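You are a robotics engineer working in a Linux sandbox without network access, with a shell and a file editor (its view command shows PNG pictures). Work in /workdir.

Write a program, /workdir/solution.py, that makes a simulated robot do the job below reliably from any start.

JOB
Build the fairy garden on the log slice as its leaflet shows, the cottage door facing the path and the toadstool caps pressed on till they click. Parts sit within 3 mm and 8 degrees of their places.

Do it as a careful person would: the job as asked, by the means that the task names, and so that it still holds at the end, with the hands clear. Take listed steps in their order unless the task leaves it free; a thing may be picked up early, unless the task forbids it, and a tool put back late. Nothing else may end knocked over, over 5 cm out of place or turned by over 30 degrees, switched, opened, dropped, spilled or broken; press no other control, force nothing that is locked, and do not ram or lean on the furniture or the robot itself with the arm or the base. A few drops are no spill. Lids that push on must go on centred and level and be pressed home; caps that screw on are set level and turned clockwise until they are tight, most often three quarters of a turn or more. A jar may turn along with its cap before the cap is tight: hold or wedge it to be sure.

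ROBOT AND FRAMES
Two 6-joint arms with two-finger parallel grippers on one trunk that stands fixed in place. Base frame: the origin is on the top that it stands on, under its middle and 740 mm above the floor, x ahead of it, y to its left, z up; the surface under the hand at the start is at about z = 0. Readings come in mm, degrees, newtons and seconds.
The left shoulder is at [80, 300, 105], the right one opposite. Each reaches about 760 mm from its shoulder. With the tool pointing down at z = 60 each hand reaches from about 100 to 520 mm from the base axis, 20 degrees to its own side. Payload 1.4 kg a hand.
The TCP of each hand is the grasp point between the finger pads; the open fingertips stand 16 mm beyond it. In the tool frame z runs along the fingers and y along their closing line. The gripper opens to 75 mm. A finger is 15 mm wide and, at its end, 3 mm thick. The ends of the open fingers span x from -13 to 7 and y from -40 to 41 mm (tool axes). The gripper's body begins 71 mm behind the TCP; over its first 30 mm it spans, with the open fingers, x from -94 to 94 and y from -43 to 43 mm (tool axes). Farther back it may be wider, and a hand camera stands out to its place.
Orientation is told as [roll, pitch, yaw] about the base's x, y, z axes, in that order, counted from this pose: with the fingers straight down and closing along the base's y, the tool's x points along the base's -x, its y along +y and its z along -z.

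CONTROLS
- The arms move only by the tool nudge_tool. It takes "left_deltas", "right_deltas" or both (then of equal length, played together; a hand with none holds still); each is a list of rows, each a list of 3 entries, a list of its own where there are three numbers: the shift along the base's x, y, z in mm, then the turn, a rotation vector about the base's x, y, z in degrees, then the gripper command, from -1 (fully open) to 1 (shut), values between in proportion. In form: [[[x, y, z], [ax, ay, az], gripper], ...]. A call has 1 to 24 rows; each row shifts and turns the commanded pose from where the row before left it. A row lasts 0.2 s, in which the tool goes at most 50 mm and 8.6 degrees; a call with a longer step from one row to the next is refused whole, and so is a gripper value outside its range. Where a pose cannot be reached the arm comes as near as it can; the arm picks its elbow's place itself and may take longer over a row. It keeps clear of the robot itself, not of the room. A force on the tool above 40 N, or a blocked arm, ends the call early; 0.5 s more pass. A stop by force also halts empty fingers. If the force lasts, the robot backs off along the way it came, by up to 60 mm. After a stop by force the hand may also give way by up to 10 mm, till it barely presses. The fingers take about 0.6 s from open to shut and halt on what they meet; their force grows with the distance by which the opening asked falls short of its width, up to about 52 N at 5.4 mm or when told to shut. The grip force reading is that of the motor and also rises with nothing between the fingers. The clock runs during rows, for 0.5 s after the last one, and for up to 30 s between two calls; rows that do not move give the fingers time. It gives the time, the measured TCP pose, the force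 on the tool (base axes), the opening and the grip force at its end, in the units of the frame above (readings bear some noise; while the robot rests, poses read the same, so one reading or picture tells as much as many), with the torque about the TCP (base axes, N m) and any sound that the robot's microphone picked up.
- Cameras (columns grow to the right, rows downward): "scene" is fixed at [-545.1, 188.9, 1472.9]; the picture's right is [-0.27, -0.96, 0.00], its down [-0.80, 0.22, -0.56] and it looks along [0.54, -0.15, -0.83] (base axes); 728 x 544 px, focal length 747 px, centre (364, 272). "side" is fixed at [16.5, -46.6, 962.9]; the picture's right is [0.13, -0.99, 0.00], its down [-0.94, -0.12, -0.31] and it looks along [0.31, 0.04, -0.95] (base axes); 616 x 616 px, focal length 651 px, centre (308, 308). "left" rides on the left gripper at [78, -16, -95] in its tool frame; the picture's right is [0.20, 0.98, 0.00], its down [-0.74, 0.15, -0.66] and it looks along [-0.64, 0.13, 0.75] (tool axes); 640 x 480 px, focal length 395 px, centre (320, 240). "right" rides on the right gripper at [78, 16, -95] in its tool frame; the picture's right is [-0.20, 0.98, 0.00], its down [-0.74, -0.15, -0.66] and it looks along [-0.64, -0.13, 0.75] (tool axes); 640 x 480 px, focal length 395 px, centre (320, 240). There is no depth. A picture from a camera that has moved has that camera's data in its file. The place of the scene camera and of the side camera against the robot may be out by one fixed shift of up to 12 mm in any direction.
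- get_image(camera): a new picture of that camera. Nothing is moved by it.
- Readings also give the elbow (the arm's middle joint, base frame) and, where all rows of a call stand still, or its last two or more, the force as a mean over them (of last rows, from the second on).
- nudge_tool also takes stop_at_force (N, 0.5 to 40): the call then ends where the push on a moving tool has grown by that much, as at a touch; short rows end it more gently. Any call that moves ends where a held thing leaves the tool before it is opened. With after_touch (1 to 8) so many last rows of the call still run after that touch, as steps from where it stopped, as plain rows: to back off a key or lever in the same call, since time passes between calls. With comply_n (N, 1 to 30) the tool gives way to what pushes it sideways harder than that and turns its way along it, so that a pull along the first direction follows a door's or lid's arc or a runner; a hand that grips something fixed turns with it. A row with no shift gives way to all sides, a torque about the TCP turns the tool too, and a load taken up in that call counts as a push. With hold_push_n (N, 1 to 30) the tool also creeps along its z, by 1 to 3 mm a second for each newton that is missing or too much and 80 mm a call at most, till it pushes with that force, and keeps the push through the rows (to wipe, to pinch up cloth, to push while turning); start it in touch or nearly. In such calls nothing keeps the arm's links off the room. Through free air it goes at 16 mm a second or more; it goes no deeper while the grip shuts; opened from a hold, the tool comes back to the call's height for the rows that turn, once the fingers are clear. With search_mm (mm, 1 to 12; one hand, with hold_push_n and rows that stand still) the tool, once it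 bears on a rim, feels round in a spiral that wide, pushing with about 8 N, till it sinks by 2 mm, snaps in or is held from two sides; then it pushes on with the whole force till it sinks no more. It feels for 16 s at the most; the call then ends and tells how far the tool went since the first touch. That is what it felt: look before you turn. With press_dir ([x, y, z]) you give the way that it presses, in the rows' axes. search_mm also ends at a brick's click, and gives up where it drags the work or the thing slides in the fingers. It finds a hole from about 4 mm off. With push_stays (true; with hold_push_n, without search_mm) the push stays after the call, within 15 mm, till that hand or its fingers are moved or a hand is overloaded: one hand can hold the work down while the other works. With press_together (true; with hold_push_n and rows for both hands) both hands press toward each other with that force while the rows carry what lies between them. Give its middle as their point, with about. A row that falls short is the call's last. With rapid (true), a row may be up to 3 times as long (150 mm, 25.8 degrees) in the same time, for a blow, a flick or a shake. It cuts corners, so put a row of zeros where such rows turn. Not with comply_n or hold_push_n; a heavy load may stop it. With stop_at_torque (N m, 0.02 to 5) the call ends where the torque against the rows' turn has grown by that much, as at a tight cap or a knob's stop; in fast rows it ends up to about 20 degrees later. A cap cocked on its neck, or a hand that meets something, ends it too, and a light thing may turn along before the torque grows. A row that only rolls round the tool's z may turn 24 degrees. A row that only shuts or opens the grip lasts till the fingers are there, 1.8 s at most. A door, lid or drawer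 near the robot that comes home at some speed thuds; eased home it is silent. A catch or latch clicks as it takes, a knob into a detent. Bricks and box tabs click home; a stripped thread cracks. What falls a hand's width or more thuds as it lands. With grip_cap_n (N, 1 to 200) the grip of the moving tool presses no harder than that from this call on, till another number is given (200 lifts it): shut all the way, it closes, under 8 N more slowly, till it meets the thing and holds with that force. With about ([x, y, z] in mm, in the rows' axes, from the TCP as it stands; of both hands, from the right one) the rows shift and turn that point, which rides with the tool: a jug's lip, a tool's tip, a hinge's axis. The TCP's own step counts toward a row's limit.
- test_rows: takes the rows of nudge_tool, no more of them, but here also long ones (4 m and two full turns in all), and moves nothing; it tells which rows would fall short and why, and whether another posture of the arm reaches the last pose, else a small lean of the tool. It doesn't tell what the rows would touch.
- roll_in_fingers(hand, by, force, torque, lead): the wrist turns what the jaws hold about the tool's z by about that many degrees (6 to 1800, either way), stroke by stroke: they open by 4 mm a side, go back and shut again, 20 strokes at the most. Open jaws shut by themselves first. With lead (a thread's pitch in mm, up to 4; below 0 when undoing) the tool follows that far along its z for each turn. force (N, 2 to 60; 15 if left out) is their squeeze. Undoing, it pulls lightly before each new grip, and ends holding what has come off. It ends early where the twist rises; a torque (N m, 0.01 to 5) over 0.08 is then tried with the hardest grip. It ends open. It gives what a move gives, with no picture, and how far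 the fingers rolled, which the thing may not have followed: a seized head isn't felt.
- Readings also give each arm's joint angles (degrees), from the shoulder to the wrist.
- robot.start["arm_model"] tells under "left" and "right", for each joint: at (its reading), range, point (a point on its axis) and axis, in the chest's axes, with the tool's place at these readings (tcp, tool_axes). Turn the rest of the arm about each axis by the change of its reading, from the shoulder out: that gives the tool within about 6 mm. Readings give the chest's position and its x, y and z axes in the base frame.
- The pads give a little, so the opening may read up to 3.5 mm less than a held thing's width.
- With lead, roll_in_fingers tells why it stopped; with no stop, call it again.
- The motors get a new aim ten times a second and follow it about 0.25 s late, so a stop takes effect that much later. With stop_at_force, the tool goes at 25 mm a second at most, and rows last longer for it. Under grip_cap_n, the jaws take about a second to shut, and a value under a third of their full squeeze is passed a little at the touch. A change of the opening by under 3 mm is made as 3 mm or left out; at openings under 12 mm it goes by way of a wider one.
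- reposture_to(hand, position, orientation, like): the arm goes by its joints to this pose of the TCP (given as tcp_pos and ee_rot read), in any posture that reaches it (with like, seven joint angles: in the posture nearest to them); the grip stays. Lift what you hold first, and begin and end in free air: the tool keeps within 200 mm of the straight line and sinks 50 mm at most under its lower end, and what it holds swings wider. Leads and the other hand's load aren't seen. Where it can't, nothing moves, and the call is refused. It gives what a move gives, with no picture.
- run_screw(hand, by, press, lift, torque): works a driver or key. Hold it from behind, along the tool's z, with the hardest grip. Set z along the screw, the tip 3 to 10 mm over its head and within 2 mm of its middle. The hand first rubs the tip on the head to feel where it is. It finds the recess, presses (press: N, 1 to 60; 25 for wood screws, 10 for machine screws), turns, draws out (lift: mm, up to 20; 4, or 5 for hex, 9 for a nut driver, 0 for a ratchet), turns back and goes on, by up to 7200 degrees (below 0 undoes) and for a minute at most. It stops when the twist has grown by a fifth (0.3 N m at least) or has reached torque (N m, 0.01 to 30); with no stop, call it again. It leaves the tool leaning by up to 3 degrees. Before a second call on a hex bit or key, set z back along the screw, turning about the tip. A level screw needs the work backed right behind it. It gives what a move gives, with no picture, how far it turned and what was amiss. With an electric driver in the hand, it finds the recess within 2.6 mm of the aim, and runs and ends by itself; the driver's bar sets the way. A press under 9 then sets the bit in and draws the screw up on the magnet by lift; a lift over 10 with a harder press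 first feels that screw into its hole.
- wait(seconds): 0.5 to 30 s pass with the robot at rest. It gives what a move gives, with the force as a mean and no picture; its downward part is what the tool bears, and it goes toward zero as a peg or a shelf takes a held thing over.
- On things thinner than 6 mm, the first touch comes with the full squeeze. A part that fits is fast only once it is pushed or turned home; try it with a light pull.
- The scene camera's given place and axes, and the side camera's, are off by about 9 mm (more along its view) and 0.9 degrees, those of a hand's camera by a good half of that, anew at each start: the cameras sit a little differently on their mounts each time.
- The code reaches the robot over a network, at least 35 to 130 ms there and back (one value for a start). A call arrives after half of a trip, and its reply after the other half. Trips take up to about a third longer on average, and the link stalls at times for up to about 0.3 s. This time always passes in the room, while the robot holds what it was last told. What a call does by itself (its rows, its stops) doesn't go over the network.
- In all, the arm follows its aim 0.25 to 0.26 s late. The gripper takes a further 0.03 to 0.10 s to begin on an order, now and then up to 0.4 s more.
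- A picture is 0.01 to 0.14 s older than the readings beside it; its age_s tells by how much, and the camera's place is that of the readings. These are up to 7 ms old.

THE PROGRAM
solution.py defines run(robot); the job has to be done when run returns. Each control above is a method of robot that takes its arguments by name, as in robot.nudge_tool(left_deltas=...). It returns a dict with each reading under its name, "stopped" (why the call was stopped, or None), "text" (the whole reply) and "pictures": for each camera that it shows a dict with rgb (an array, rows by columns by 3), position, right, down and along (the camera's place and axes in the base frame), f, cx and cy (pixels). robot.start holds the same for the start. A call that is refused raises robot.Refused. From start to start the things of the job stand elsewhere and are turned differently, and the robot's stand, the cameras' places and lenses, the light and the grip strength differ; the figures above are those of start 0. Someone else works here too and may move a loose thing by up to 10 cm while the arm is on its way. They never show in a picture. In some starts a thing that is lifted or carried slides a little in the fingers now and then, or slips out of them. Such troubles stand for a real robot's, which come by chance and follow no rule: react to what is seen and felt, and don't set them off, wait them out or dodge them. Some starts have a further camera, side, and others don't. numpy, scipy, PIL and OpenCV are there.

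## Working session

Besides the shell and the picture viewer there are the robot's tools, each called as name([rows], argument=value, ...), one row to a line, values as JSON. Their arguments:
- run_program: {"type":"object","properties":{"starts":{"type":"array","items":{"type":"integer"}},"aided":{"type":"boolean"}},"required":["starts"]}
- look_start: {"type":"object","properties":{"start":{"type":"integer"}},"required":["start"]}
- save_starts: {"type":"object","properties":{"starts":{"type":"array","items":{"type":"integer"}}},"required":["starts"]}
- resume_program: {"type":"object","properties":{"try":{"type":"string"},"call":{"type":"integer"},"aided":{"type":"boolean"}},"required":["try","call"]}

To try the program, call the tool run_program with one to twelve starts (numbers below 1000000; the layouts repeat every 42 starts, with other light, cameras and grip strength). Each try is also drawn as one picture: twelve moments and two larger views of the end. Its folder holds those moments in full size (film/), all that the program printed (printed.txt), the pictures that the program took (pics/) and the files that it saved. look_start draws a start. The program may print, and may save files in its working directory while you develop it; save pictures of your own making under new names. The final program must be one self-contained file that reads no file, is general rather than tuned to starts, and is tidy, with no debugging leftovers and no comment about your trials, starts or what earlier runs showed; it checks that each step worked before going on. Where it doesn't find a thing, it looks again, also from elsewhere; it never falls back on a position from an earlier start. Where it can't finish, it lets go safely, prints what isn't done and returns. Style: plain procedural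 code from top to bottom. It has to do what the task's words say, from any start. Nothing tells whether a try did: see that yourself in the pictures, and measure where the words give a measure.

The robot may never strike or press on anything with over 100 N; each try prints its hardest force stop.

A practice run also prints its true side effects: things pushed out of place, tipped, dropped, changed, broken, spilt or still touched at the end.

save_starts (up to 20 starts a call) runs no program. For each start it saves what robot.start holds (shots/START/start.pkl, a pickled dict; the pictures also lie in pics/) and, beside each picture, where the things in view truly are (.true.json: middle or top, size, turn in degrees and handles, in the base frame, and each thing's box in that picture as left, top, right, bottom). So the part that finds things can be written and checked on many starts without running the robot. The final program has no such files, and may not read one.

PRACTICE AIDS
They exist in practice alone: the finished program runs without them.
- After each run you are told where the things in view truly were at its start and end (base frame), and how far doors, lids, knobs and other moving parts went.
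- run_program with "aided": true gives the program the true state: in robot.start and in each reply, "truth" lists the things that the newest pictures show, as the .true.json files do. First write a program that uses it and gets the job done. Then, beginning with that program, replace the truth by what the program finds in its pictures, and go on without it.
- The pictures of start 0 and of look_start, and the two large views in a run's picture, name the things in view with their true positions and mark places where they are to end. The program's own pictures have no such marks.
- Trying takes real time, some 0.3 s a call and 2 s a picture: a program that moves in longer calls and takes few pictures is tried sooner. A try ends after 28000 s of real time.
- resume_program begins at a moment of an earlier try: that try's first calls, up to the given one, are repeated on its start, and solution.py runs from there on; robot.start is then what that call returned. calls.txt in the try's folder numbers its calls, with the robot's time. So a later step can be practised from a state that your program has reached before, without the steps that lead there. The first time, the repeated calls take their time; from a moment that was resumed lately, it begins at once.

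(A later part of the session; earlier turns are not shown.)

```bash
cd /workdir && ls && cat build.sh && wc -l src/* solution.py
```

```text
__pycache__
a.log
b.log
base.py
build.sh
cal1.pkl
cal1.py
cal2.pkl
cal2.py
cal3.pkl
cal3.py
cal4.py
cal5.pkl
cal5.py
col1.py
colfit.py
data.py
dbg.py
dl.py
e1.py
e2.py
e3.py
e4.py
e5.py
e6.py
ed.py
fing1.py
fing2.pkl
fing2.py
fitfk.py
fitshape.py
fv.py
grid.py
hand.py
mock.py
mock2.py
mont.py
off.py
off2.py
pics
ps.log
rect.py
redo.py
rp.py
runs
shots
show.py
shp.py
solution.py
src
src_ctx3
src_ctx4
src_ctx5
st.py
start0
stiff.py
survey.py
survey.txt
sv.py
sweep.py
t.py
t1.py
t2.py
t3.py
t4.py
t5.py
t6.py
t7.py
t8.py
t9.py
tr.py
v
#!/bin/bash
cd /workdir/src; cat p1.py p1b.py p2.py p3.py p4.py p5.py p6.py p7.py p8.py dev.py > ../solution.py; python -m py_compile ../solution.py && wc -l ../solution.py
    54 src/dev.py
   193 src/p1.py
    43 src/p1b.py
   168 src/p2.py
    47 src/p2a.py
   127 src/p3.py
    73 src/p3a.py
    33 src/p4.py
   427 src/p5.py
   335 src/p6.py
   190 src/p7.py
   203 src/p8.py
    28 src/sv_only.py
    23 src/x1.py
    24 src/x2.py
  1773 solution.py
  3741 total
```

```bash
cd /workdir && cat src/p1.py src/p1b.py src/p2.py
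```

```text
"""Builds the fairy garden on the log slice.

The hand cameras do all the seeing. Every thing is modelled as a few coloured convex pieces, and its pose comes
from fitting the model's edges to a picture. The same fits calibrate the arms, whose readings are some degrees off.
Poses are 4 x 4 matrices in the base frame; lengths are in mm and angles in degrees.
"""
import collections
import contextlib
import functools

import cv2
import numpy as np
from scipy.ndimage import binary_erosion
from scipy.sparse.csgraph import dijkstra
from scipy.spatial import ConvexHull, cKDTree
from scipy.spatial.transform import Rotation

HANDS = ("left", "right")
OTHER = {"left": "right", "right": "left"}
SIDE = {"left": 1, "right": -1}
X, Y, Z = np.eye(3)
DOWN = np.diag([-1.0, 1, -1, 1])


class Setback(Exception):
    """A step that didn't work out."""


# ---------------------------------------------------------------- poses

def frame(turn=(0, 0, 0), shift=(0, 0, 0)):
    """The pose (or stack of poses) with this rotation vector and origin."""
    turn, shift = np.broadcast_arrays(np.radians(turn), np.asarray(shift, float))
    angle = np.linalg.norm(turn, axis=-1)[..., None, None] + 1e-12
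    cross = np.zeros(turn.shape + (3,))
    cross[..., [2, 0, 1], [1, 2, 0]] = turn
    cross[..., [1, 2, 0], [2, 0, 1]] = -turn
    cross /= angle
    pose = np.zeros(turn.shape[:-1] + (4, 4))
    pose[..., :3, :3] = np.eye(3) + np.sin(angle) * cross + (1 - np.cos(angle)) * cross @ cross
    pose[..., :3, 3] = shift
    pose[..., 3, 3] = 1
    return pose


def turned(axis, angle):
    return frame(np.multiply.outer(angle, axis))


def shifted(shift):
    return frame(shift=shift)


def inverse(pose):
    return np.linalg.inv(pose)


def twist(pose):
    """Rotation vector and origin of a pose, as six numbers."""
    turn = Rotation.from_matrix(pose[..., :3, :3].reshape(-1, 3, 3)).as_rotvec(degrees=True)
    return np.concatenate([turn.reshape(pose.shape[:-2] + (3,)), pose[..., :3, 3]], -1)


def adjoint(pose):
    """The matrix that carries a small twist out of the pose's frame."""
    matrix = np.zeros(pose.shape[:-2] + (6, 6))
    matrix[..., :3, :3] = matrix[..., 3:, 3:] = pose[..., :3, :3]
    matrix[..., 3:, :3] = np.radians(np.cross(pose[..., :3, 3:], pose[..., :3, :3], axis=-2))
    return matrix


def carry(pose, points):
    """Points given in the pose's frame, in the frame that the pose is given in."""
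    return np.asarray(points, float) @ np.swapaxes(pose[..., :3, :3], -1, -2) + pose[..., None, :3, 3]


def length(vectors):
    return np.linalg.norm(vectors, axis=-1)


def unit(vectors):
    return vectors / (length(vectors)[..., None] + 1e-12)


def angle_between(first, second):
    return np.degrees(np.arccos(np.clip((unit(first) * unit(second)).sum(-1), -1, 1)))


def grid(*axes):
    """Every combination of the values along the axes, one to a row."""
    return np.stack(np.meshgrid(*axes, indexing="ij"), -1).reshape(-1, len(axes)).astype(float)


# ---------------------------------------------------------------- the arms' kinematics

JOINT_LOW = np.array([-148, -88, 20, -88, 2, -118.0])
JOINT_HIGH = np.array([173, 118, 175, 88, 178, 118.0])
JOINT_ZERO = np.array([0, 0, 0, 0, 90, 0.0])
JOINT_AXES = {hand: np.array([-side * Z, Y, Y, Y, -side * X, -side * Z]) for hand, side in SIDE.items()}
SHOULDER = {hand: np.array([60, 300.0 * side, 105]) for hand, side in SIDE.items()}
LINKS = {hand: np.array([SHOULDER[hand], 20 * X, 264 * Z, (-60, 0, 245), 74.5 * Z, (0, 0, 0)]) for hand in HANDS}
WRIST_TO_TCP = shifted((44, 0, 166))
CAMERA_MOUNT = {"left": frame((-34.37, -27.96, 74.69), (78, -16, -95)),
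                "right": frame((-29.51, -36.25, 96.81), (78, 16, -95))}
LINK_MASSES = np.array([0, 1.2, 1.0, 0.45, 0.4, 0.7])
LINK_MIDDLES = np.array([(0, 0, 0), (0, 0, 132), (-30, 0, 122), (0, 0, 37), (0, 0, 30), (9, 0, 81.0)])

# What the readings leave out: joint offsets, joint sag per N m, the foot's turn and shift, the camera mount's.
OFFSETS, SAG, FOOT, MOUNT = (slice(start, start + 6) for start in (0, 6, 12, 18))
USUAL_ERRORS = np.array([0, 0, 0, 0, 0, 0, 0, 0.04, 0.015, 0.42, 0.95, 0, 0, -0.8, 0, 0, 0, 0, 0, 0, 0, 0, 0, 0])
NO_ERRORS = np.zeros(24)
ERROR_SPREAD = np.array([0.7, 0.7, 0.7, 2.5, 2, 3, 0.01, 0.02, 0.02, 0.2, 0.35, 0.01,
                         0.4, 0.6, 0.3, 6, 6, 3, 0.15, 0.15, 0.15, 0.25, 0.25, 0.35])


def link_poses(hand, joints):
    """The poses of the six links, for one set of joint angles or a stack of them."""
    steps = frame((np.asarray(joints) - JOINT_ZERO)[..., None] * JOINT_AXES[hand], LINKS[hand])
    for index in range(1, 6):
        steps[..., index, :, :] = steps[..., index - 1, :, :] @ steps[..., index, :, :]
    return steps


def read_tool(hand, joints):
    """The tool pose that the robot reads at these joint angles."""
    return link_poses(hand, joints)[..., 5, :, :] @ WRIST_TO_TCP


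def solve_joints(hand, tool):
    """The joint angles at which the robot reads this tool pose; NaN where it is too far away."""
    side = SIDE[hand]
    wrist = (tool @ inverse(WRIST_TO_TCP))[..., :3, 3] - SHOULDER[hand]
    azimuth = np.degrees(np.arctan2(wrist[..., 1], wrist[..., 0]))
    local = turned(Z, -azimuth) @ tool
    pitch = np.arctan2(local[..., 0, 2], local[..., 2, 2]) % (2 * np.pi)
    swing = -np.degrees(np.arcsin(np.clip(local[..., 1, 2], -1, 1)))
    rest = turned(X, -swing) @ turned(Y, -np.degrees(pitch)) @ local
    roll = np.degrees(np.arctan2(rest[..., 1, 0], rest[..., 0, 0]))
    out = length(wrist[..., :2]) - 20 - 74.5 * np.sin(pitch)
    up = wrist[..., 2] - 74.5 * np.cos(pitch)
    upper, fore = 264.0, np.hypot(60, 245)
    cosine = (out ** 2 + up ** 2 - upper ** 2 - fore ** 2) / (2 * upper * fore)
    bend = np.where(abs(cosine) < 0.995, np.arccos(np.clip(cosine, -1, 1)), np.nan)
    shoulder = np.arctan2(out, up) - np.arctan2(fore * np.sin(bend), upper + fore * cosine)
    elbow = bend + np.arctan2(60, 245)
    shoulder, elbow, pitch = np.degrees([shoulder, elbow, pitch])
    return np.stack([-side * azimuth, shoulder, elbow, pitch - shoulder - elbow, 90 - side * swing, -side * roll], -1)


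def joint_errors(hand, joints, errors):
    """How far the joints truly stand from their readings: offsets, and sag under the arm's weight."""
    links = link_poses(hand, joints)
    turns, origins = links[..., :3, :3], links[..., :3, 3]
    axes = (turns @ JOINT_AXES[hand][..., None])[..., 0]
    moments = ((turns @ LINK_MIDDLES[..., None])[..., 0] + origins) * LINK_MASSES[:, None]
    beyond = np.triu(np.ones((6, 6)))
    lever = beyond @ moments - (beyond @ LINK_MASSES)[:, None] * origins
    torques = 0.00981 * (axes[..., 1] * lever[..., 0] - axes[..., 0] * lever[..., 1])
    return errors[OFFSETS] + errors[SAG] * torques


def foot_error(hand, errors):
    foot = shifted(SHOULDER[hand] * (1, 1, 0))
    return foot @ frame(errors[FOOT][:3], errors[FOOT][3:]) @ inverse(foot)


def true_links(hand, joints, errors):
    return foot_error(hand, errors) @ link_poses(hand, joints + joint_errors(hand, joints, errors))


def true_tool(hand, joints, errors):
    return true_links(hand, joints, errors)[..., 5, :, :] @ WRIST_TO_TCP


def true_mount(hand, errors):
    return CAMERA_MOUNT[hand] @ frame(errors[MOUNT][:3], errors[MOUNT][3:])


def true_camera(hand, joints, errors):
    return true_tool(hand, joints, errors) @ true_mount(hand, errors)


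def joints_for(hand, tool, errors):
    """The joint readings at which the tool truly has this pose."""
    true = solve_joints(hand, inverse(foot_error(hand, errors)) @ tool)
    first = true - joint_errors(hand, true, errors)
    return true - joint_errors(hand, first, errors)


def joint_room(joints):
    """Degrees left to the nearest joint limit; far below zero where there is no solution."""
    return np.nan_to_num(np.minimum(joints - JOINT_LOW, JOINT_HIGH - joints), nan=-1e3).min(-1)



# ---------------------------------------------------------------- colours

# Means and spreads of log(red / green), log(blue / green) and log brightness, counted from the table's own.
COLOURS = {
    "table": (0, 0, -0.15, 0.03, 0.03, 0.35), "grey": (0.14, 0.17, -0.65, 0.04, 0.07, 0.4),
    "white": (0.16, 0.12, 0.25, 0.04, 0.05, 0.35), "stone": (0.14, 0.18, 0.15, 0.04, 0.05, 0.25),
    "wood": (0.3, -0.07, 0.25, 0.05, 0.05, 0.35), "rings": (0.3, -0.13, 0.3, 0.06, 0.05, 0.25),
    "bark": (0.28, 0, -0.45, 0.04, 0.06, 0.5), "dark": (0.43, -0.27, -0.8, 0.1, 0.18, 0.45),
    "leaf": (0.06, -0.55, -0.55, 0.12, 0.22, 0.45), "cream": (0.19, -0.01, 0.15, 0.035, 0.045, 0.4),
    "shade": (0.24, -0.05, -0.55, 0.035, 0.055, 0.35), "blue": (-0.2, 0.55, -0.5, 0.2, 0.15, 0.4),
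    "yellow": (0.27, -0.48, 0.05, 0.05, 0.12, 0.35), "brown": (0.48, -0.02, -0.35, 0.05, 0.04, 0.35),
    "orange": (0.71, -0.2, -0.4, 0.09, 0.09, 0.35), "red": (0.95, 0.07, -0.25, 0.28, 0.08, 0.45),
    "black": (0.18, 0.12, -0.8, 0.1, 0.1, 0.3), "green": (-0.28, -0.22, -0.4, 0.16, 0.12, 0.35),
}
COLOUR_NAMES = list(COLOURS)
RAGGED = ("bark", "rings", "leaf")
BIN_LOW, BIN_STEP, BIN_COUNTS = np.array([-0.6, -0.9, -2]), np.array([0.025, 0.025, 0.25]), np.array([76, 64, 12])


def likeness_table():
    """For each bin of colour space and each colour, from -1 (unlike) to 1 (as like as any other colour)."""
    values = np.array(list(COLOURS.values()))
    bins = BIN_LOW + BIN_STEP * (grid(*map(range, BIN_COUNTS)) + 0.5)
    unlikeness = (((bins[:, None] - values[:, :3]) / values[:, 3:]) ** 2).sum(-1) / 2
    excess = unlikeness - np.minimum(unlikeness.min(1, keepdims=True), 4)
    return np.vstack([np.clip(2 - excess / 1.5, -1, 1), np.zeros(len(values))]).astype(np.float32)


LIKENESS = likeness_table()
HIDDEN = len(LIKENESS) - 1


def colour_bins(smooth):
    """Each pixel's bin of colour space. The green table stands in for a grey card."""
    logs = np.log(smooth + 6.0, dtype=np.float32)
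    features = logs @ np.float32([[1, 0, 1 / 3], [-1, -1, 1 / 3], [0, 1, 1 / 3]])
    few = features[::5, ::5].reshape(-1, 3)
    table = few[(abs(few[:, :2] + 0.25) < 0.2).all(1) & (few[:, :2].sum(1) < -0.25) & (few[:, 2] > 3.6)]
    table = np.median(np.vstack([table, np.tile((-0.13, -0.21, 4.7), (150, 1))]), 0)
    steps = np.clip((features - np.float32(table + BIN_LOW)) / np.float32(BIN_STEP), 0, BIN_COUNTS - 1).astype(np.uint16)
    return steps @ np.uint16([BIN_COUNTS[1] * BIN_COUNTS[2], BIN_COUNTS[2], 1])

# ---------------------------------------------------------------- shapes

def block(colour, xs, ys, zs):
    return colour, grid(xs, ys, zs)


def lathe(colour, *profile, at=(0, 0), sides=24):
    """A turned piece from its (radius, height) profile."""
    angles = np.linspace(0, 2 * np.pi, sides, endpoint=False)
    return colour, np.array([(at[0] + r * np.cos(a), at[1] + r * np.sin(a), z) for r, z in profile for a in angles])


def prism(colour, outline, ys):
    """A piece with this (x, z) outline, drawn out along y."""
    return colour, np.array([(x, y, z) for x, z in outline for y in ys], float)


def placed(piece, pose):
    return piece[0], carry(pose, piece[1])


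def solid(pieces):
    """Faces, edges and extent of a shape that is made of coloured convex pieces."""
    hulls = [ConvexHull(corners) for _, corners in pieces]
    ends, sides = [], []
    for hull in (hull for hull, (colour, _) in zip(hulls, pieces) if colour not in RAGGED):
        for index, (triangle, neighbours) in enumerate(zip(hull.simplices, hull.neighbors)):
            for corner, neighbour in enumerate(neighbours):
                normals = hull.equations[[index, neighbour], :3]
                if neighbour > index and normals[0] @ normals[1] < 0.9999:
                    ends.append(hull.points[np.delete(triangle, corner)])
                    sides.append(normals)
    faces = [np.unique(hull.equations.round(6), axis=0) for hull in hulls]
    most = max(map(len, faces))
    corners = np.concatenate([hull.points for hull in hulls])
    middles = np.array([(hull.min_bound + hull.max_bound) / 2 for hull in hulls])
    middle = (corners.min(0) + corners.max(0)) / 2
    return {"faces": np.array([np.pad(planes, ((0, most - len(planes)), (0, 0)), "edge") for planes in faces]),
            "colours": np.array([COLOUR_NAMES.index(colour) for colour, _ in pieces]),
            "middles": middles, "radii": np.array([length(h.points - m).max() for h, m in zip(hulls, middles)]),
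            "pieces": [hull.points[hull.vertices] for hull in hulls], "corners": corners, "middle": middle,
            "radius": length(corners - middle).max(), "ends": np.array(ends), "sides": np.array(sides)}


def with_skin(shape, step):
    """Adds points on the shape's surface, about a step apart."""
    low, high = shape["corners"].min(0), shape["corners"].max(0)
    skin = []
    for axis, sign in grid(range(3), (1, -1)).astype(int):
        spans = [np.linspace(a + 0.3, b - 0.3, int((b - a) / step) + 2) for a, b in zip(low, high)]
        spans[axis] = [(low if sign > 0 else high)[axis]]
        eye = shape["middle"] - 5000 * sign * np.eye(3)[axis]
        rays = unit(grid(*spans) - eye)
        depth, owner, _, normal = cast([(shape, shifted(-eye))], rays)
        skin.append((eye + rays * depth[:, None])[(owner == 0) & (abs(normal[:, axis]) > 0.5)])
    return {**shape, "skin": np.concatenate(skin)}


def cast(scene, rays):
    """What rays from the origin meet first among the (shape, pose) pairs: depth, index, colour and normal."""
    depth, owner = np.full(len(rays), 1e4), np.full(len(rays), -1)
    colour, normal = np.full(len(rays), -1), np.zeros((len(rays), 3))
    directions = unit(rays)
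    for index, (shape, pose) in enumerate(scene):
        middles = carry(pose, shape["middles"])
        along = np.maximum(directions @ middles.T, 0)
        ray, piece = np.nonzero((middles ** 2).sum(1) - along ** 2 < shape["radii"] ** 2)
        if not len(ray):
            continue
        normals = shape["faces"][..., :3] @ pose[:3, :3].T
        inside = normals @ pose[:3, 3] - shape["faces"][..., 3] - 0.04
        slope = (normals[piece] @ rays[ray, :, None])[..., 0]
        crossing = inside[piece] / np.where(slope == 0, -1e-9, slope)
        entries = np.where(slope <= 0, crossing, -1e9)
        entry = entries.max(1)
        hits = np.nonzero((entry < np.where(slope <= 0, 1e9, crossing).min(1)) & (entry > 0) & (entry < depth[ray]))[0]
        hits = hits[np.argsort(-entry[hits])]
        ray, piece = ray[hits], piece[hits]
        depth[ray], owner[ray], colour[ray] = entry[hits], index, shape["colours"][piece]
        normal[ray] = normals[piece, entries[hits].argmax(1)]
    return depth, owner, colour, normal


def half_round(radius, height, count):
    return [(radius * np.cos(a), height + radius * np.sin(a)) for a in np.linspace(0, np.pi, count)]


def pegs(colour):
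    return [lathe(colour, (1.7, 0), (2.9, 1.5), (2.9, 11), at=(x, 0), sides=12) for x in (-22, 22)]


def hole(at, radius, top):
    return lathe("dark", (radius, top - 1), (radius, top), at=at, sides=16)


def stone(number):
    corners = lathe("stone", (1, 37.5), (1, 38.8), sides=7)[1] * (10.7, 8.4, 1)
    return placed(("stone", corners), frame(23.5 * number * Z, (3 * (-1) ** number, 12 - 24 * number, 0)))


def finger_pieces(opening, depth):
    tip = [(6.9, 0.1, 15.9), (-5.3, 0.1, 15.9), (5.7, 3.1, 14.2), (-5, 2.5, 14.2)]
    waist = [(6, 0.1, -11.4), (5.8, 7.5, -11.4), (-30.1, 0.9, -11.4), (-29, 3, -11.4)]
    root = waist + np.array([(0, 0, -1), (0, 0.413, -1), (-0.92, 0.066, -1), (-0.92, 0.09, -1)]) * (depth - 11.4)
    return [("grey", (np.array(corners) + opening / 2 * Y) * (1, side, 1))
            for corners in (tip + waist, [*waist, *root]) for side in (1, -1)]


# Where the parts go, in the frame of the slice: x, y, height of the part's foot, and turn.
SEATS = {"cottage": [(0, 52, 28, 0)], "roof": [(0, 52, 80, 0)], "pot": [(0, 52, 108, 0)],
         "stem": [(-70, 60, 27, 0), (-84, 6, 27, 0), (76, 52, 27, 0)],
         "cap": [(-70, 60, 66, 0), (-84, 6, 66, 0), (76, 52, 66, 0)],
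         "lantern": [(56, -6, 27, 0)], "fence": [(-66, -59, 27, -28), (66, -59, 27, 28)], "arch": [(0, -88, 27, 0)]}
ARCH_RIMS = list(zip(half_round(18, 55, 7), half_round(26, 55, 7)))

PIECES = {
    "slice": [lathe("bark", (121, 0), (121, 36.2), sides=32), lathe("rings", (112, 34), (112, 36.8), sides=32)]
    + [hole(seat[:2], 5.2, 37) for seat in SEATS["stem"]] + [hole(SEATS["lantern"][0][:2], 4.2, 37)]
    + [hole(carry(frame(turn * Z, (x, y, 0)), [peg * X])[0, :2], 3.3, 37)
       for x, y, _, turn in SEATS["fence"] + SEATS["arch"] for peg in (-22, 22)]
    + [stone(number) for number in range(4)]
    + [lathe("leaf", (r, 36), (r, 38 + 0.6 * r), (r / 2, 38 + r), at=(x, y), sides=8)
       for x, y, r in ((-40, 96, 11), (41, 96, 12), (96, 6, 13), (-35, -17, 15))],
    "cottage": [block("cream", (-25, 25), (-22, 22), (0, 60)), block("shade", (-20, 20), (-16.5, 16.5), (59, 60.1)),
                prism("blue", [(-8.3, 11), (8.3, 11)] + half_round(8.3, 34, 7), (-22.3, -21))]
    + [block("yellow", xs, ys, (32.3, 46.2)) for side in (1, -1)
       for xs, ys in (((11.2 * side, 21.6 * side), (-22.3, -21)), ((24 * side, 25.3 * side), (-5.2, 5.2)))],
    "roof": [block("wood", (-18.5, 18.5), (-15.7, 15.7), (0, 8)), hole((0, 0), 4.2, 38.4),
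             prism("brown", [(side * x, z) for side in (1, -1) for x, z in ((33.4, 8), (33.4, 12.7), (9, 38.3))],
                   (-27.3, 27.3))],
    "pot": [lathe("orange", (2.7, 0), (3.7, 1), (3.7, 10)), lathe("orange", (7.4, 10), (7, 30.2)),
            lathe("orange", (8.5, 30.2), (8.5, 34)), lathe("black", (5.35, 33), (5.35, 34.1))],
    "stem": [lathe("white", (3.5, 0), (4.85, 1.3), (4.85, 11)), lathe("white", (8.5, 11), (7.2, 39)),
             lathe("white", (4, 39), (4, 45.7), (2.7, 47))],
    "cap": [lathe("red", (16.1, 0), (16.1, 8.1), (14.7, 11.5), (12.3, 14.5), (8.5, 17), (4, 18.4), (1, 19), sides=32)],
    "lantern": [lathe("black", (2.8, 0), (3.8, 1), (3.8, 11)), lathe("black", (7, 11), (2.8, 20.6)),
                lathe("black", (2.8, 20.6), (2.8, 57.6), sides=16), lathe("black", (6.9, 57.6), (6.9, 60.4)),
                lathe("yellow", (6.9, 60.4), (6.8, 71.5)), lathe("black", (7.9, 71.5), (7.9, 73.4), (1.8, 79.5))],
    "fence": pegs("white") + [block("white", (-22, 22), (-1.8, 1.8), (z - 2.5, z + 2.5)) for z in (18, 32)]
    + [prism("white", [(x - 4, 11.5), (x + 4, 11.5), (x + 4, 42.4), (x, 46.5), (x - 4, 42.4)], (-3.4, 3.4))
       for x in range(-22, 23, 11)],
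    "arch": pegs("green") + [block("green", (18 * side, 26 * side), (-5, 5), (11, 55)) for side in (1, -1)]
    + [prism("green", first + second, (-5, 5)) for first, second in zip(ARCH_RIMS, ARCH_RIMS[1:])],
    "fence holder": [block("wood", (-45, 45), (-62, 62), (0, 20))],
    "peg holder": [block("wood", (-105, 105), (-25, 25), (0, 20))],
}
SKIN_STEPS = {"slice": 5, "fence holder": 5, "peg holder": 5, "cottage": 3.5, "roof": 3.5}
SHAPES = {kind: with_skin(solid(pieces), SKIN_STEPS.get(kind, 2.5)) for kind, pieces in PIECES.items()}

# For each kind: its main colour, the turn about its own axis that leaves it the same, and the ways it can rest.
UPRIGHT, ON_FACE, UPSIDE_DOWN = (0, 0, 0), (90, 0, 0), (180, 0, 0)
KINDS = {
    "slice": ("rings", 360, [UPRIGHT]),
    "fence holder": ("wood", 180, [UPRIGHT]), "peg holder": ("wood", 180, [UPRIGHT]),
    "cottage": ("cream", 360, [UPRIGHT, ON_FACE, (-90, 0, 0), (0, 90, 0), (0, -90, 0), UPSIDE_DOWN]),
    "roof": ("brown", 180, [UPRIGHT, ON_FACE, (0, 28, 0), (0, 134, 0), UPSIDE_DOWN]),
    "pot": ("orange", 15, [UPRIGHT, (87, 0, 0), UPSIDE_DOWN]), "stem": ("white", 15, [UPRIGHT, (93, 0, 0)]),
    "cap": ("red", 15, [UPRIGHT, UPSIDE_DOWN]), "lantern": ("yellow", 15, [(89, 0, 0)]),
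    "fence": ("white", 180, [ON_FACE]), "arch": ("green", 180, [ON_FACE]),
}
# How many there are of each kind, in the order in which they are looked for.
COUNTS = {"slice": 1, "fence holder": 1, "peg holder": 1, "cottage": 1, "roof": 1, "stem": 3, "cap": 3, "arch": 1,
          "fence": 2, "lantern": 1, "pot": 1}
# The things that others stand on or in: the heights of their tops, and their holes.
TOPS = {"slice": 38, "fence holder": 20, "peg holder": 20}
SOCKETS = {"slice": SEATS, "fence holder": {kind: [(0, y, 9, 0) for y in (-44, 0, 44)] for kind in ("fence", "arch")},
           "peg holder": {kind: [(x, 0, 9.5, 0) for x in range(-84, 85, 42)] for kind in ("lantern", "pot")}}
```

```bash
cd /workdir && cat src/p3.py src/p4.py
```

```text
# ---------------------------------------------------------------- fitting a shape to a picture

def project(view, points):
    """Pixels of points that are given in the camera's frame."""
    return points[..., :2] / np.maximum(points[..., 2:], 1) * view["focal"] + view["centre"]


def rays_through(view, pixels):
    return np.concatenate([(pixels - view["centre"]) / view["focal"], np.ones(pixels.shape[:-1] + (1,))], -1)


def bins_at(view, pixels):
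    """The colour bins at these pixels. The picture's border counts as hidden, and so does all beyond it."""
    columns, rows = np.moveaxis(np.clip(pixels + 0.5, 0, 2 * view["centre"]).astype(int), -1, 0)
    return view["bins"][rows, columns]


def paint(view, mask, pieces, pose):
    """Marks in the mask where convex pieces show, at this pose in the camera's frame."""
    for corners in pieces:
        points = carry(pose, corners)
        if points[:, 2].min() > 10:
            cv2.fillConvexPoly(mask, cv2.convexHull(project(view, points).round().astype(np.int32)), 1)


def match_colours(view, shape, pose, others, reach):
    """Slides the shape across the picture, by up to reach mm, to where the colours bear it out best.

    Poses are in the camera's frame. Gives the score (1 at best, 0 for nothing there), the share of the shape that
    is in sight, and the pose."""
    corners = np.clip(project(view, carry(pose, shape["corners"])), -150, 2 * view["centre"] + 150)
    step = max(1, np.sqrt(np.ptp(corners, axis=0).prod()) / np.clip(shape["radius"] / 3, 18, 40))
    spans = [np.arange(values.min() - 2 * step, values.max() + 3 * step, step) for values in corners.T]
    pixels = grid(*spans)
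    rays = rays_through(view, pixels)
    depth, owner, colour, _ = cast([(shape, pose)], rays)
    other_depth, _, other_colour, _ = cast(others, rays)
    counts = np.bincount(colour[owner == 0], minlength=1)
    inside = (owner == 0) & (depth < other_depth)
    around = cv2.dilate(np.uint8(inside).reshape(len(spans[0]), -1), np.ones((5, 5))).ravel() > 0
    around &= (owner < 0) & (other_colour != counts.argmax())
    if inside.sum() < 5:
        return 0, 0, pose
    weights = np.append(counts[colour[inside]] ** -0.5 / np.sqrt(counts).sum(),
                        np.full(around.sum(), -inside.sum() / counts.sum() / (around.sum() + 1))) / 2
    colours = np.append(colour[inside], np.full(around.sum(), counts.argmax()))
    pixels = np.concatenate([pixels[inside], pixels[around]])
    scale = carry(pose, [shape["middle"]])[0, 2] / view["focal"]
    slide, span = np.zeros(2), reach / scale
    while True:
        slides = slide + grid(range(-4, 5), range(-4, 5)) * span / 4
        bins = bins_at(view, pixels + slides[:, None])
        scores = LIKENESS[bins, colours] @ weights
        best = np.argmax(scores - 0.04 * (length(slides) * scale / reach) ** 2)
        slide, span = slides[best], span / 4
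        if span < max(1.2, step / 2):
            return scores[best], (bins[best] != HIDDEN) @ abs(weights), shifted((*slide * scale, 0)) @ pose


def visible_edges(view, shape, pose, others):
    """Points on the edges that the shape shows: in the camera's frame, as pixels, the ways across, the colours."""
    facing = (shape["sides"] @ (inverse(pose)[:3, 3] - shape["ends"][:, 0])[..., None])[..., 0] > 0
    sharp = (shape["sides"][:, 0] * shape["sides"][:, 1]).sum(1) < 0.8
    ends = carry(pose, shape["ends"][(facing.sum(1) == 1) | (facing.all(1) & sharp)])
    places = project(view, ends) / view["centre"] - 1
    ends = ends[(places.min(1) < 1).all(1) & (places.max(1) > -1).all(1) & (ends[..., 2].min(1) > 15)]
    runs = np.diff(project(view, ends), axis=1)[:, 0]
    reached = np.append(0, np.cumsum(np.minimum(length(runs), 600)))
    stations = np.arange(1, reached[-1], max(2, reached[-1] / 700))
    on = np.searchsorted(reached, stations) - 1
    points = ends[on, 0] + ((stations - reached[on]) / np.diff(reached)[on])[:, None] * (ends[on, 1] - ends[on, 0])
    pixels, across = project(view, points), unit(runs[on]) @ np.array([[0, 1], [-1, 0]])
    rays = rays_through(view, pixels + np.array([0, -1.2, 1.2])[:, None, None] * across)
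    depth, owner, colour, normal = (found.reshape((3, len(points)) + found.shape[1:])
                                    for found in cast([(shape, pose)] + others, rays.reshape(-1, 3)))
    hidden = (depth[0] < points[:, 2] - 0.5) | ((owner[1:] > 0) & (depth[1:] < points[:, 2] - 3)).any(0)
    hidden |= (bins_at(view, pixels + np.array([-3, 3])[:, None, None] * across) == HIDDEN).any(0)
    marked = (colour[1] != colour[2]) | (abs(depth[1] - depth[2]) > 6) | ((normal[1] * normal[2]).sum(1) < 0.7)
    keep = ~hidden & marked & (owner[1:] == 0).any(0)
    return points[keep], pixels[keep], across[keep], colour[1:, keep]


def find_edges(view, pixels, across, colours, radius):
    """How many pixels across each expected edge lies in the picture, and how clear it is there, from 0 to 1."""
    offsets = np.arange(-round(radius) - 2, round(radius) + 2.1, 0.5)
    places = pixels[:, None] + across[:, None] * offsets[:, None]
    levels = cv2.remap(view["smooth"], np.float32(places), None, cv2.INTER_LINEAR, None, cv2.BORDER_REPLICATE) * 1.0
    change = length(levels[:, 4:] - levels[:, :-4])
    contrast = (change / (levels[:, 4:] + levels[:, :-4] + 40).mean(-1))[:, 1:-1]
    bins = bins_at(view, places)
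    agreement = (bins[:, :-6] != HIDDEN) * (bins[:, 6:] != HIDDEN) * 1.0
    for side, colour in zip((bins[:, :-6], bins[:, 6:]), colours[..., None]):
        agreement *= np.where(colour < 0, 1, 0.7 + 0.3 * LIKENESS[side, colour])
    peaks = (change[:, 1:-1] >= change[:, 2:]) & (change[:, 1:-1] >= change[:, :-2])
    scores = peaks * np.minimum(contrast, 0.5) * agreement * np.exp(-0.85 * (offsets[3:-3] / radius) ** 2)
    row, best = np.arange(len(pixels)), scores.argmax(1)
    before, at, after = (change[row, best + shift] for shift in range(3))
    fine = 0.25 * np.clip((before - after) / (before - 2 * at + after - 1e-9), -1, 1)
    return offsets[best + 3] + fine, (scores[row, best] > 0) * np.minimum(contrast[row, best] / 0.15, 1) ** 2


def fit_edges(view, shape, pose, others, pivot, covariance, start, reach):
    """Fits the shape to the picture's edges, searching from start on and up to reach pixels across.

    The shape is expected at pose, give or take a turn and a shift with this covariance in the pivot's frame."""
    change = twist(inverse(pivot) @ start @ inverse(pose) @ pivot)
    stiffness = np.linalg.inv(covariance)
    fit = {"pose": start, "edges": 0, "count": 0}
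    for radius in np.geomspace(reach, 1.8, 5):
        points, pixels, across, colours = visible_edges(view, shape, fit["pose"], others)
        if len(points) < 8:
            return {**fit, "edges": 0}
        offsets, clearness = find_edges(view, pixels, across, colours, radius)
        slopes = np.c_[across, -(across * points[:, :2]).sum(1) / points[:, 2]] * view["focal"] / points[:, 2:]
        levers = carry(inverse(pivot), points) - change[3:]
        jacobian = np.c_[np.radians(np.cross(levers, slopes @ pivot[:3, :3])), slopes @ pivot[:3, :3]]
        step = np.zeros(6)
        for _ in range(3):
            weighted = jacobian.T * clearness / (1 + (3 * (offsets - jacobian @ step) / radius) ** 2)
            step = np.linalg.solve(weighted @ jacobian + stiffness, weighted @ offsets - stiffness @ change)
        change, offsets = change + step, offsets - jacobian @ step
        fit = {"pose": pivot @ frame(change[:3], change[3:]) @ inverse(pivot) @ pose, "count": len(points),
               "pivot": pivot @ shifted(change[3:]), "information": weighted @ jacobian, "pull": weighted @ offsets,
               "edges": np.mean(np.sqrt(clearness) / (1 + (offsets / 0.9) ** 4)), "change": change}
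    return fit


# ---------------------------------------------------------------- the robot's bulk, as balls (x, y, z, radius)

FINGER_BALLS = np.concatenate([
    np.linspace((6.5 - front, front, z, front), (x + back, back, z, back), count) for z, x, front, back, count in (
        (14.3, -6, 1.7, 1.6, 4), (10.5, -10, 2, 1.8, 4), (6, -14, 2.4, 2, 5), (1, -19, 2.8, 2.2, 5),
        (-5, -24, 3.3, 2.5, 5), (-12, -31, 4, 3, 5), (-21, -40, 6, 4, 5), (-32, -52, 9, 5, 5),
        (-45, -67, 12, 7, 5), (-59, -94, 14, 9, 6))])
HAND_BALLS = np.concatenate([np.c_[grid((-80, -55, -32, -8), (-30, 0, 30), [-78]), np.full(12, 16)],
                             np.linspace((-44, 0, -105, 32), (-44, 0, -185, 32), 4)])
CAMERA_BALLS = np.array([(0, 0, -115, 10), (22, 4, -113, 10), (44, 8, -110, 10), (64, 12, -107, 10),
                         (87, 18, -105, 22)])
LINK_BALLS = [np.linspace((0, 0, -85, 36), (10, 0, 0, 50), 3), np.linspace((0, 0, 45, 38), (0, 0, 264, 42), 6),
              np.linspace((-60, 0, 30, 38), (-60, 0, 245, 40), 6),
              np.array([(0, 0, 40, 36), (-45, 0, 74.5, 34), (-70, 0, 74.5, 38)])]
MAST_BALLS = np.concatenate([np.c_[grid((-17, 17), (-17, 17), (10, 32)), np.full(8, 25)], [(0, 0, 70, 38)],
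                             np.linspace((0, 0, 100, 28), (-120, 0, 400, 28), 9)])


def hand_balls(hand, opening):
    """The balls of the fingers and then of the rest of the hand, in the tool's frame."""
    finger = FINGER_BALLS + (0, opening / 2, 0, 0)
    return np.concatenate([finger, finger * (1, -1, 1, 1), CAMERA_BALLS * (1, -SIDE[hand], 1, 1), HAND_BALLS])


def arm_balls(hand, joints, errors, in_hand):
    """Centres and radii of the balls in the hand and then of the links from the wrist down, in the base frame."""
    links = true_links(hand, joints, errors)
    groups = [(links[..., 5, :, :] @ WRIST_TO_TCP, in_hand)]
    groups += [(links[..., index, :, :], LINK_BALLS[index]) for index in (3, 2, 1, 0)]
    return (np.concatenate([carry(pose, balls[:, :3]) for pose, balls in groups], -2),
            np.concatenate([balls[:, 3] for _, balls in groups]))
```

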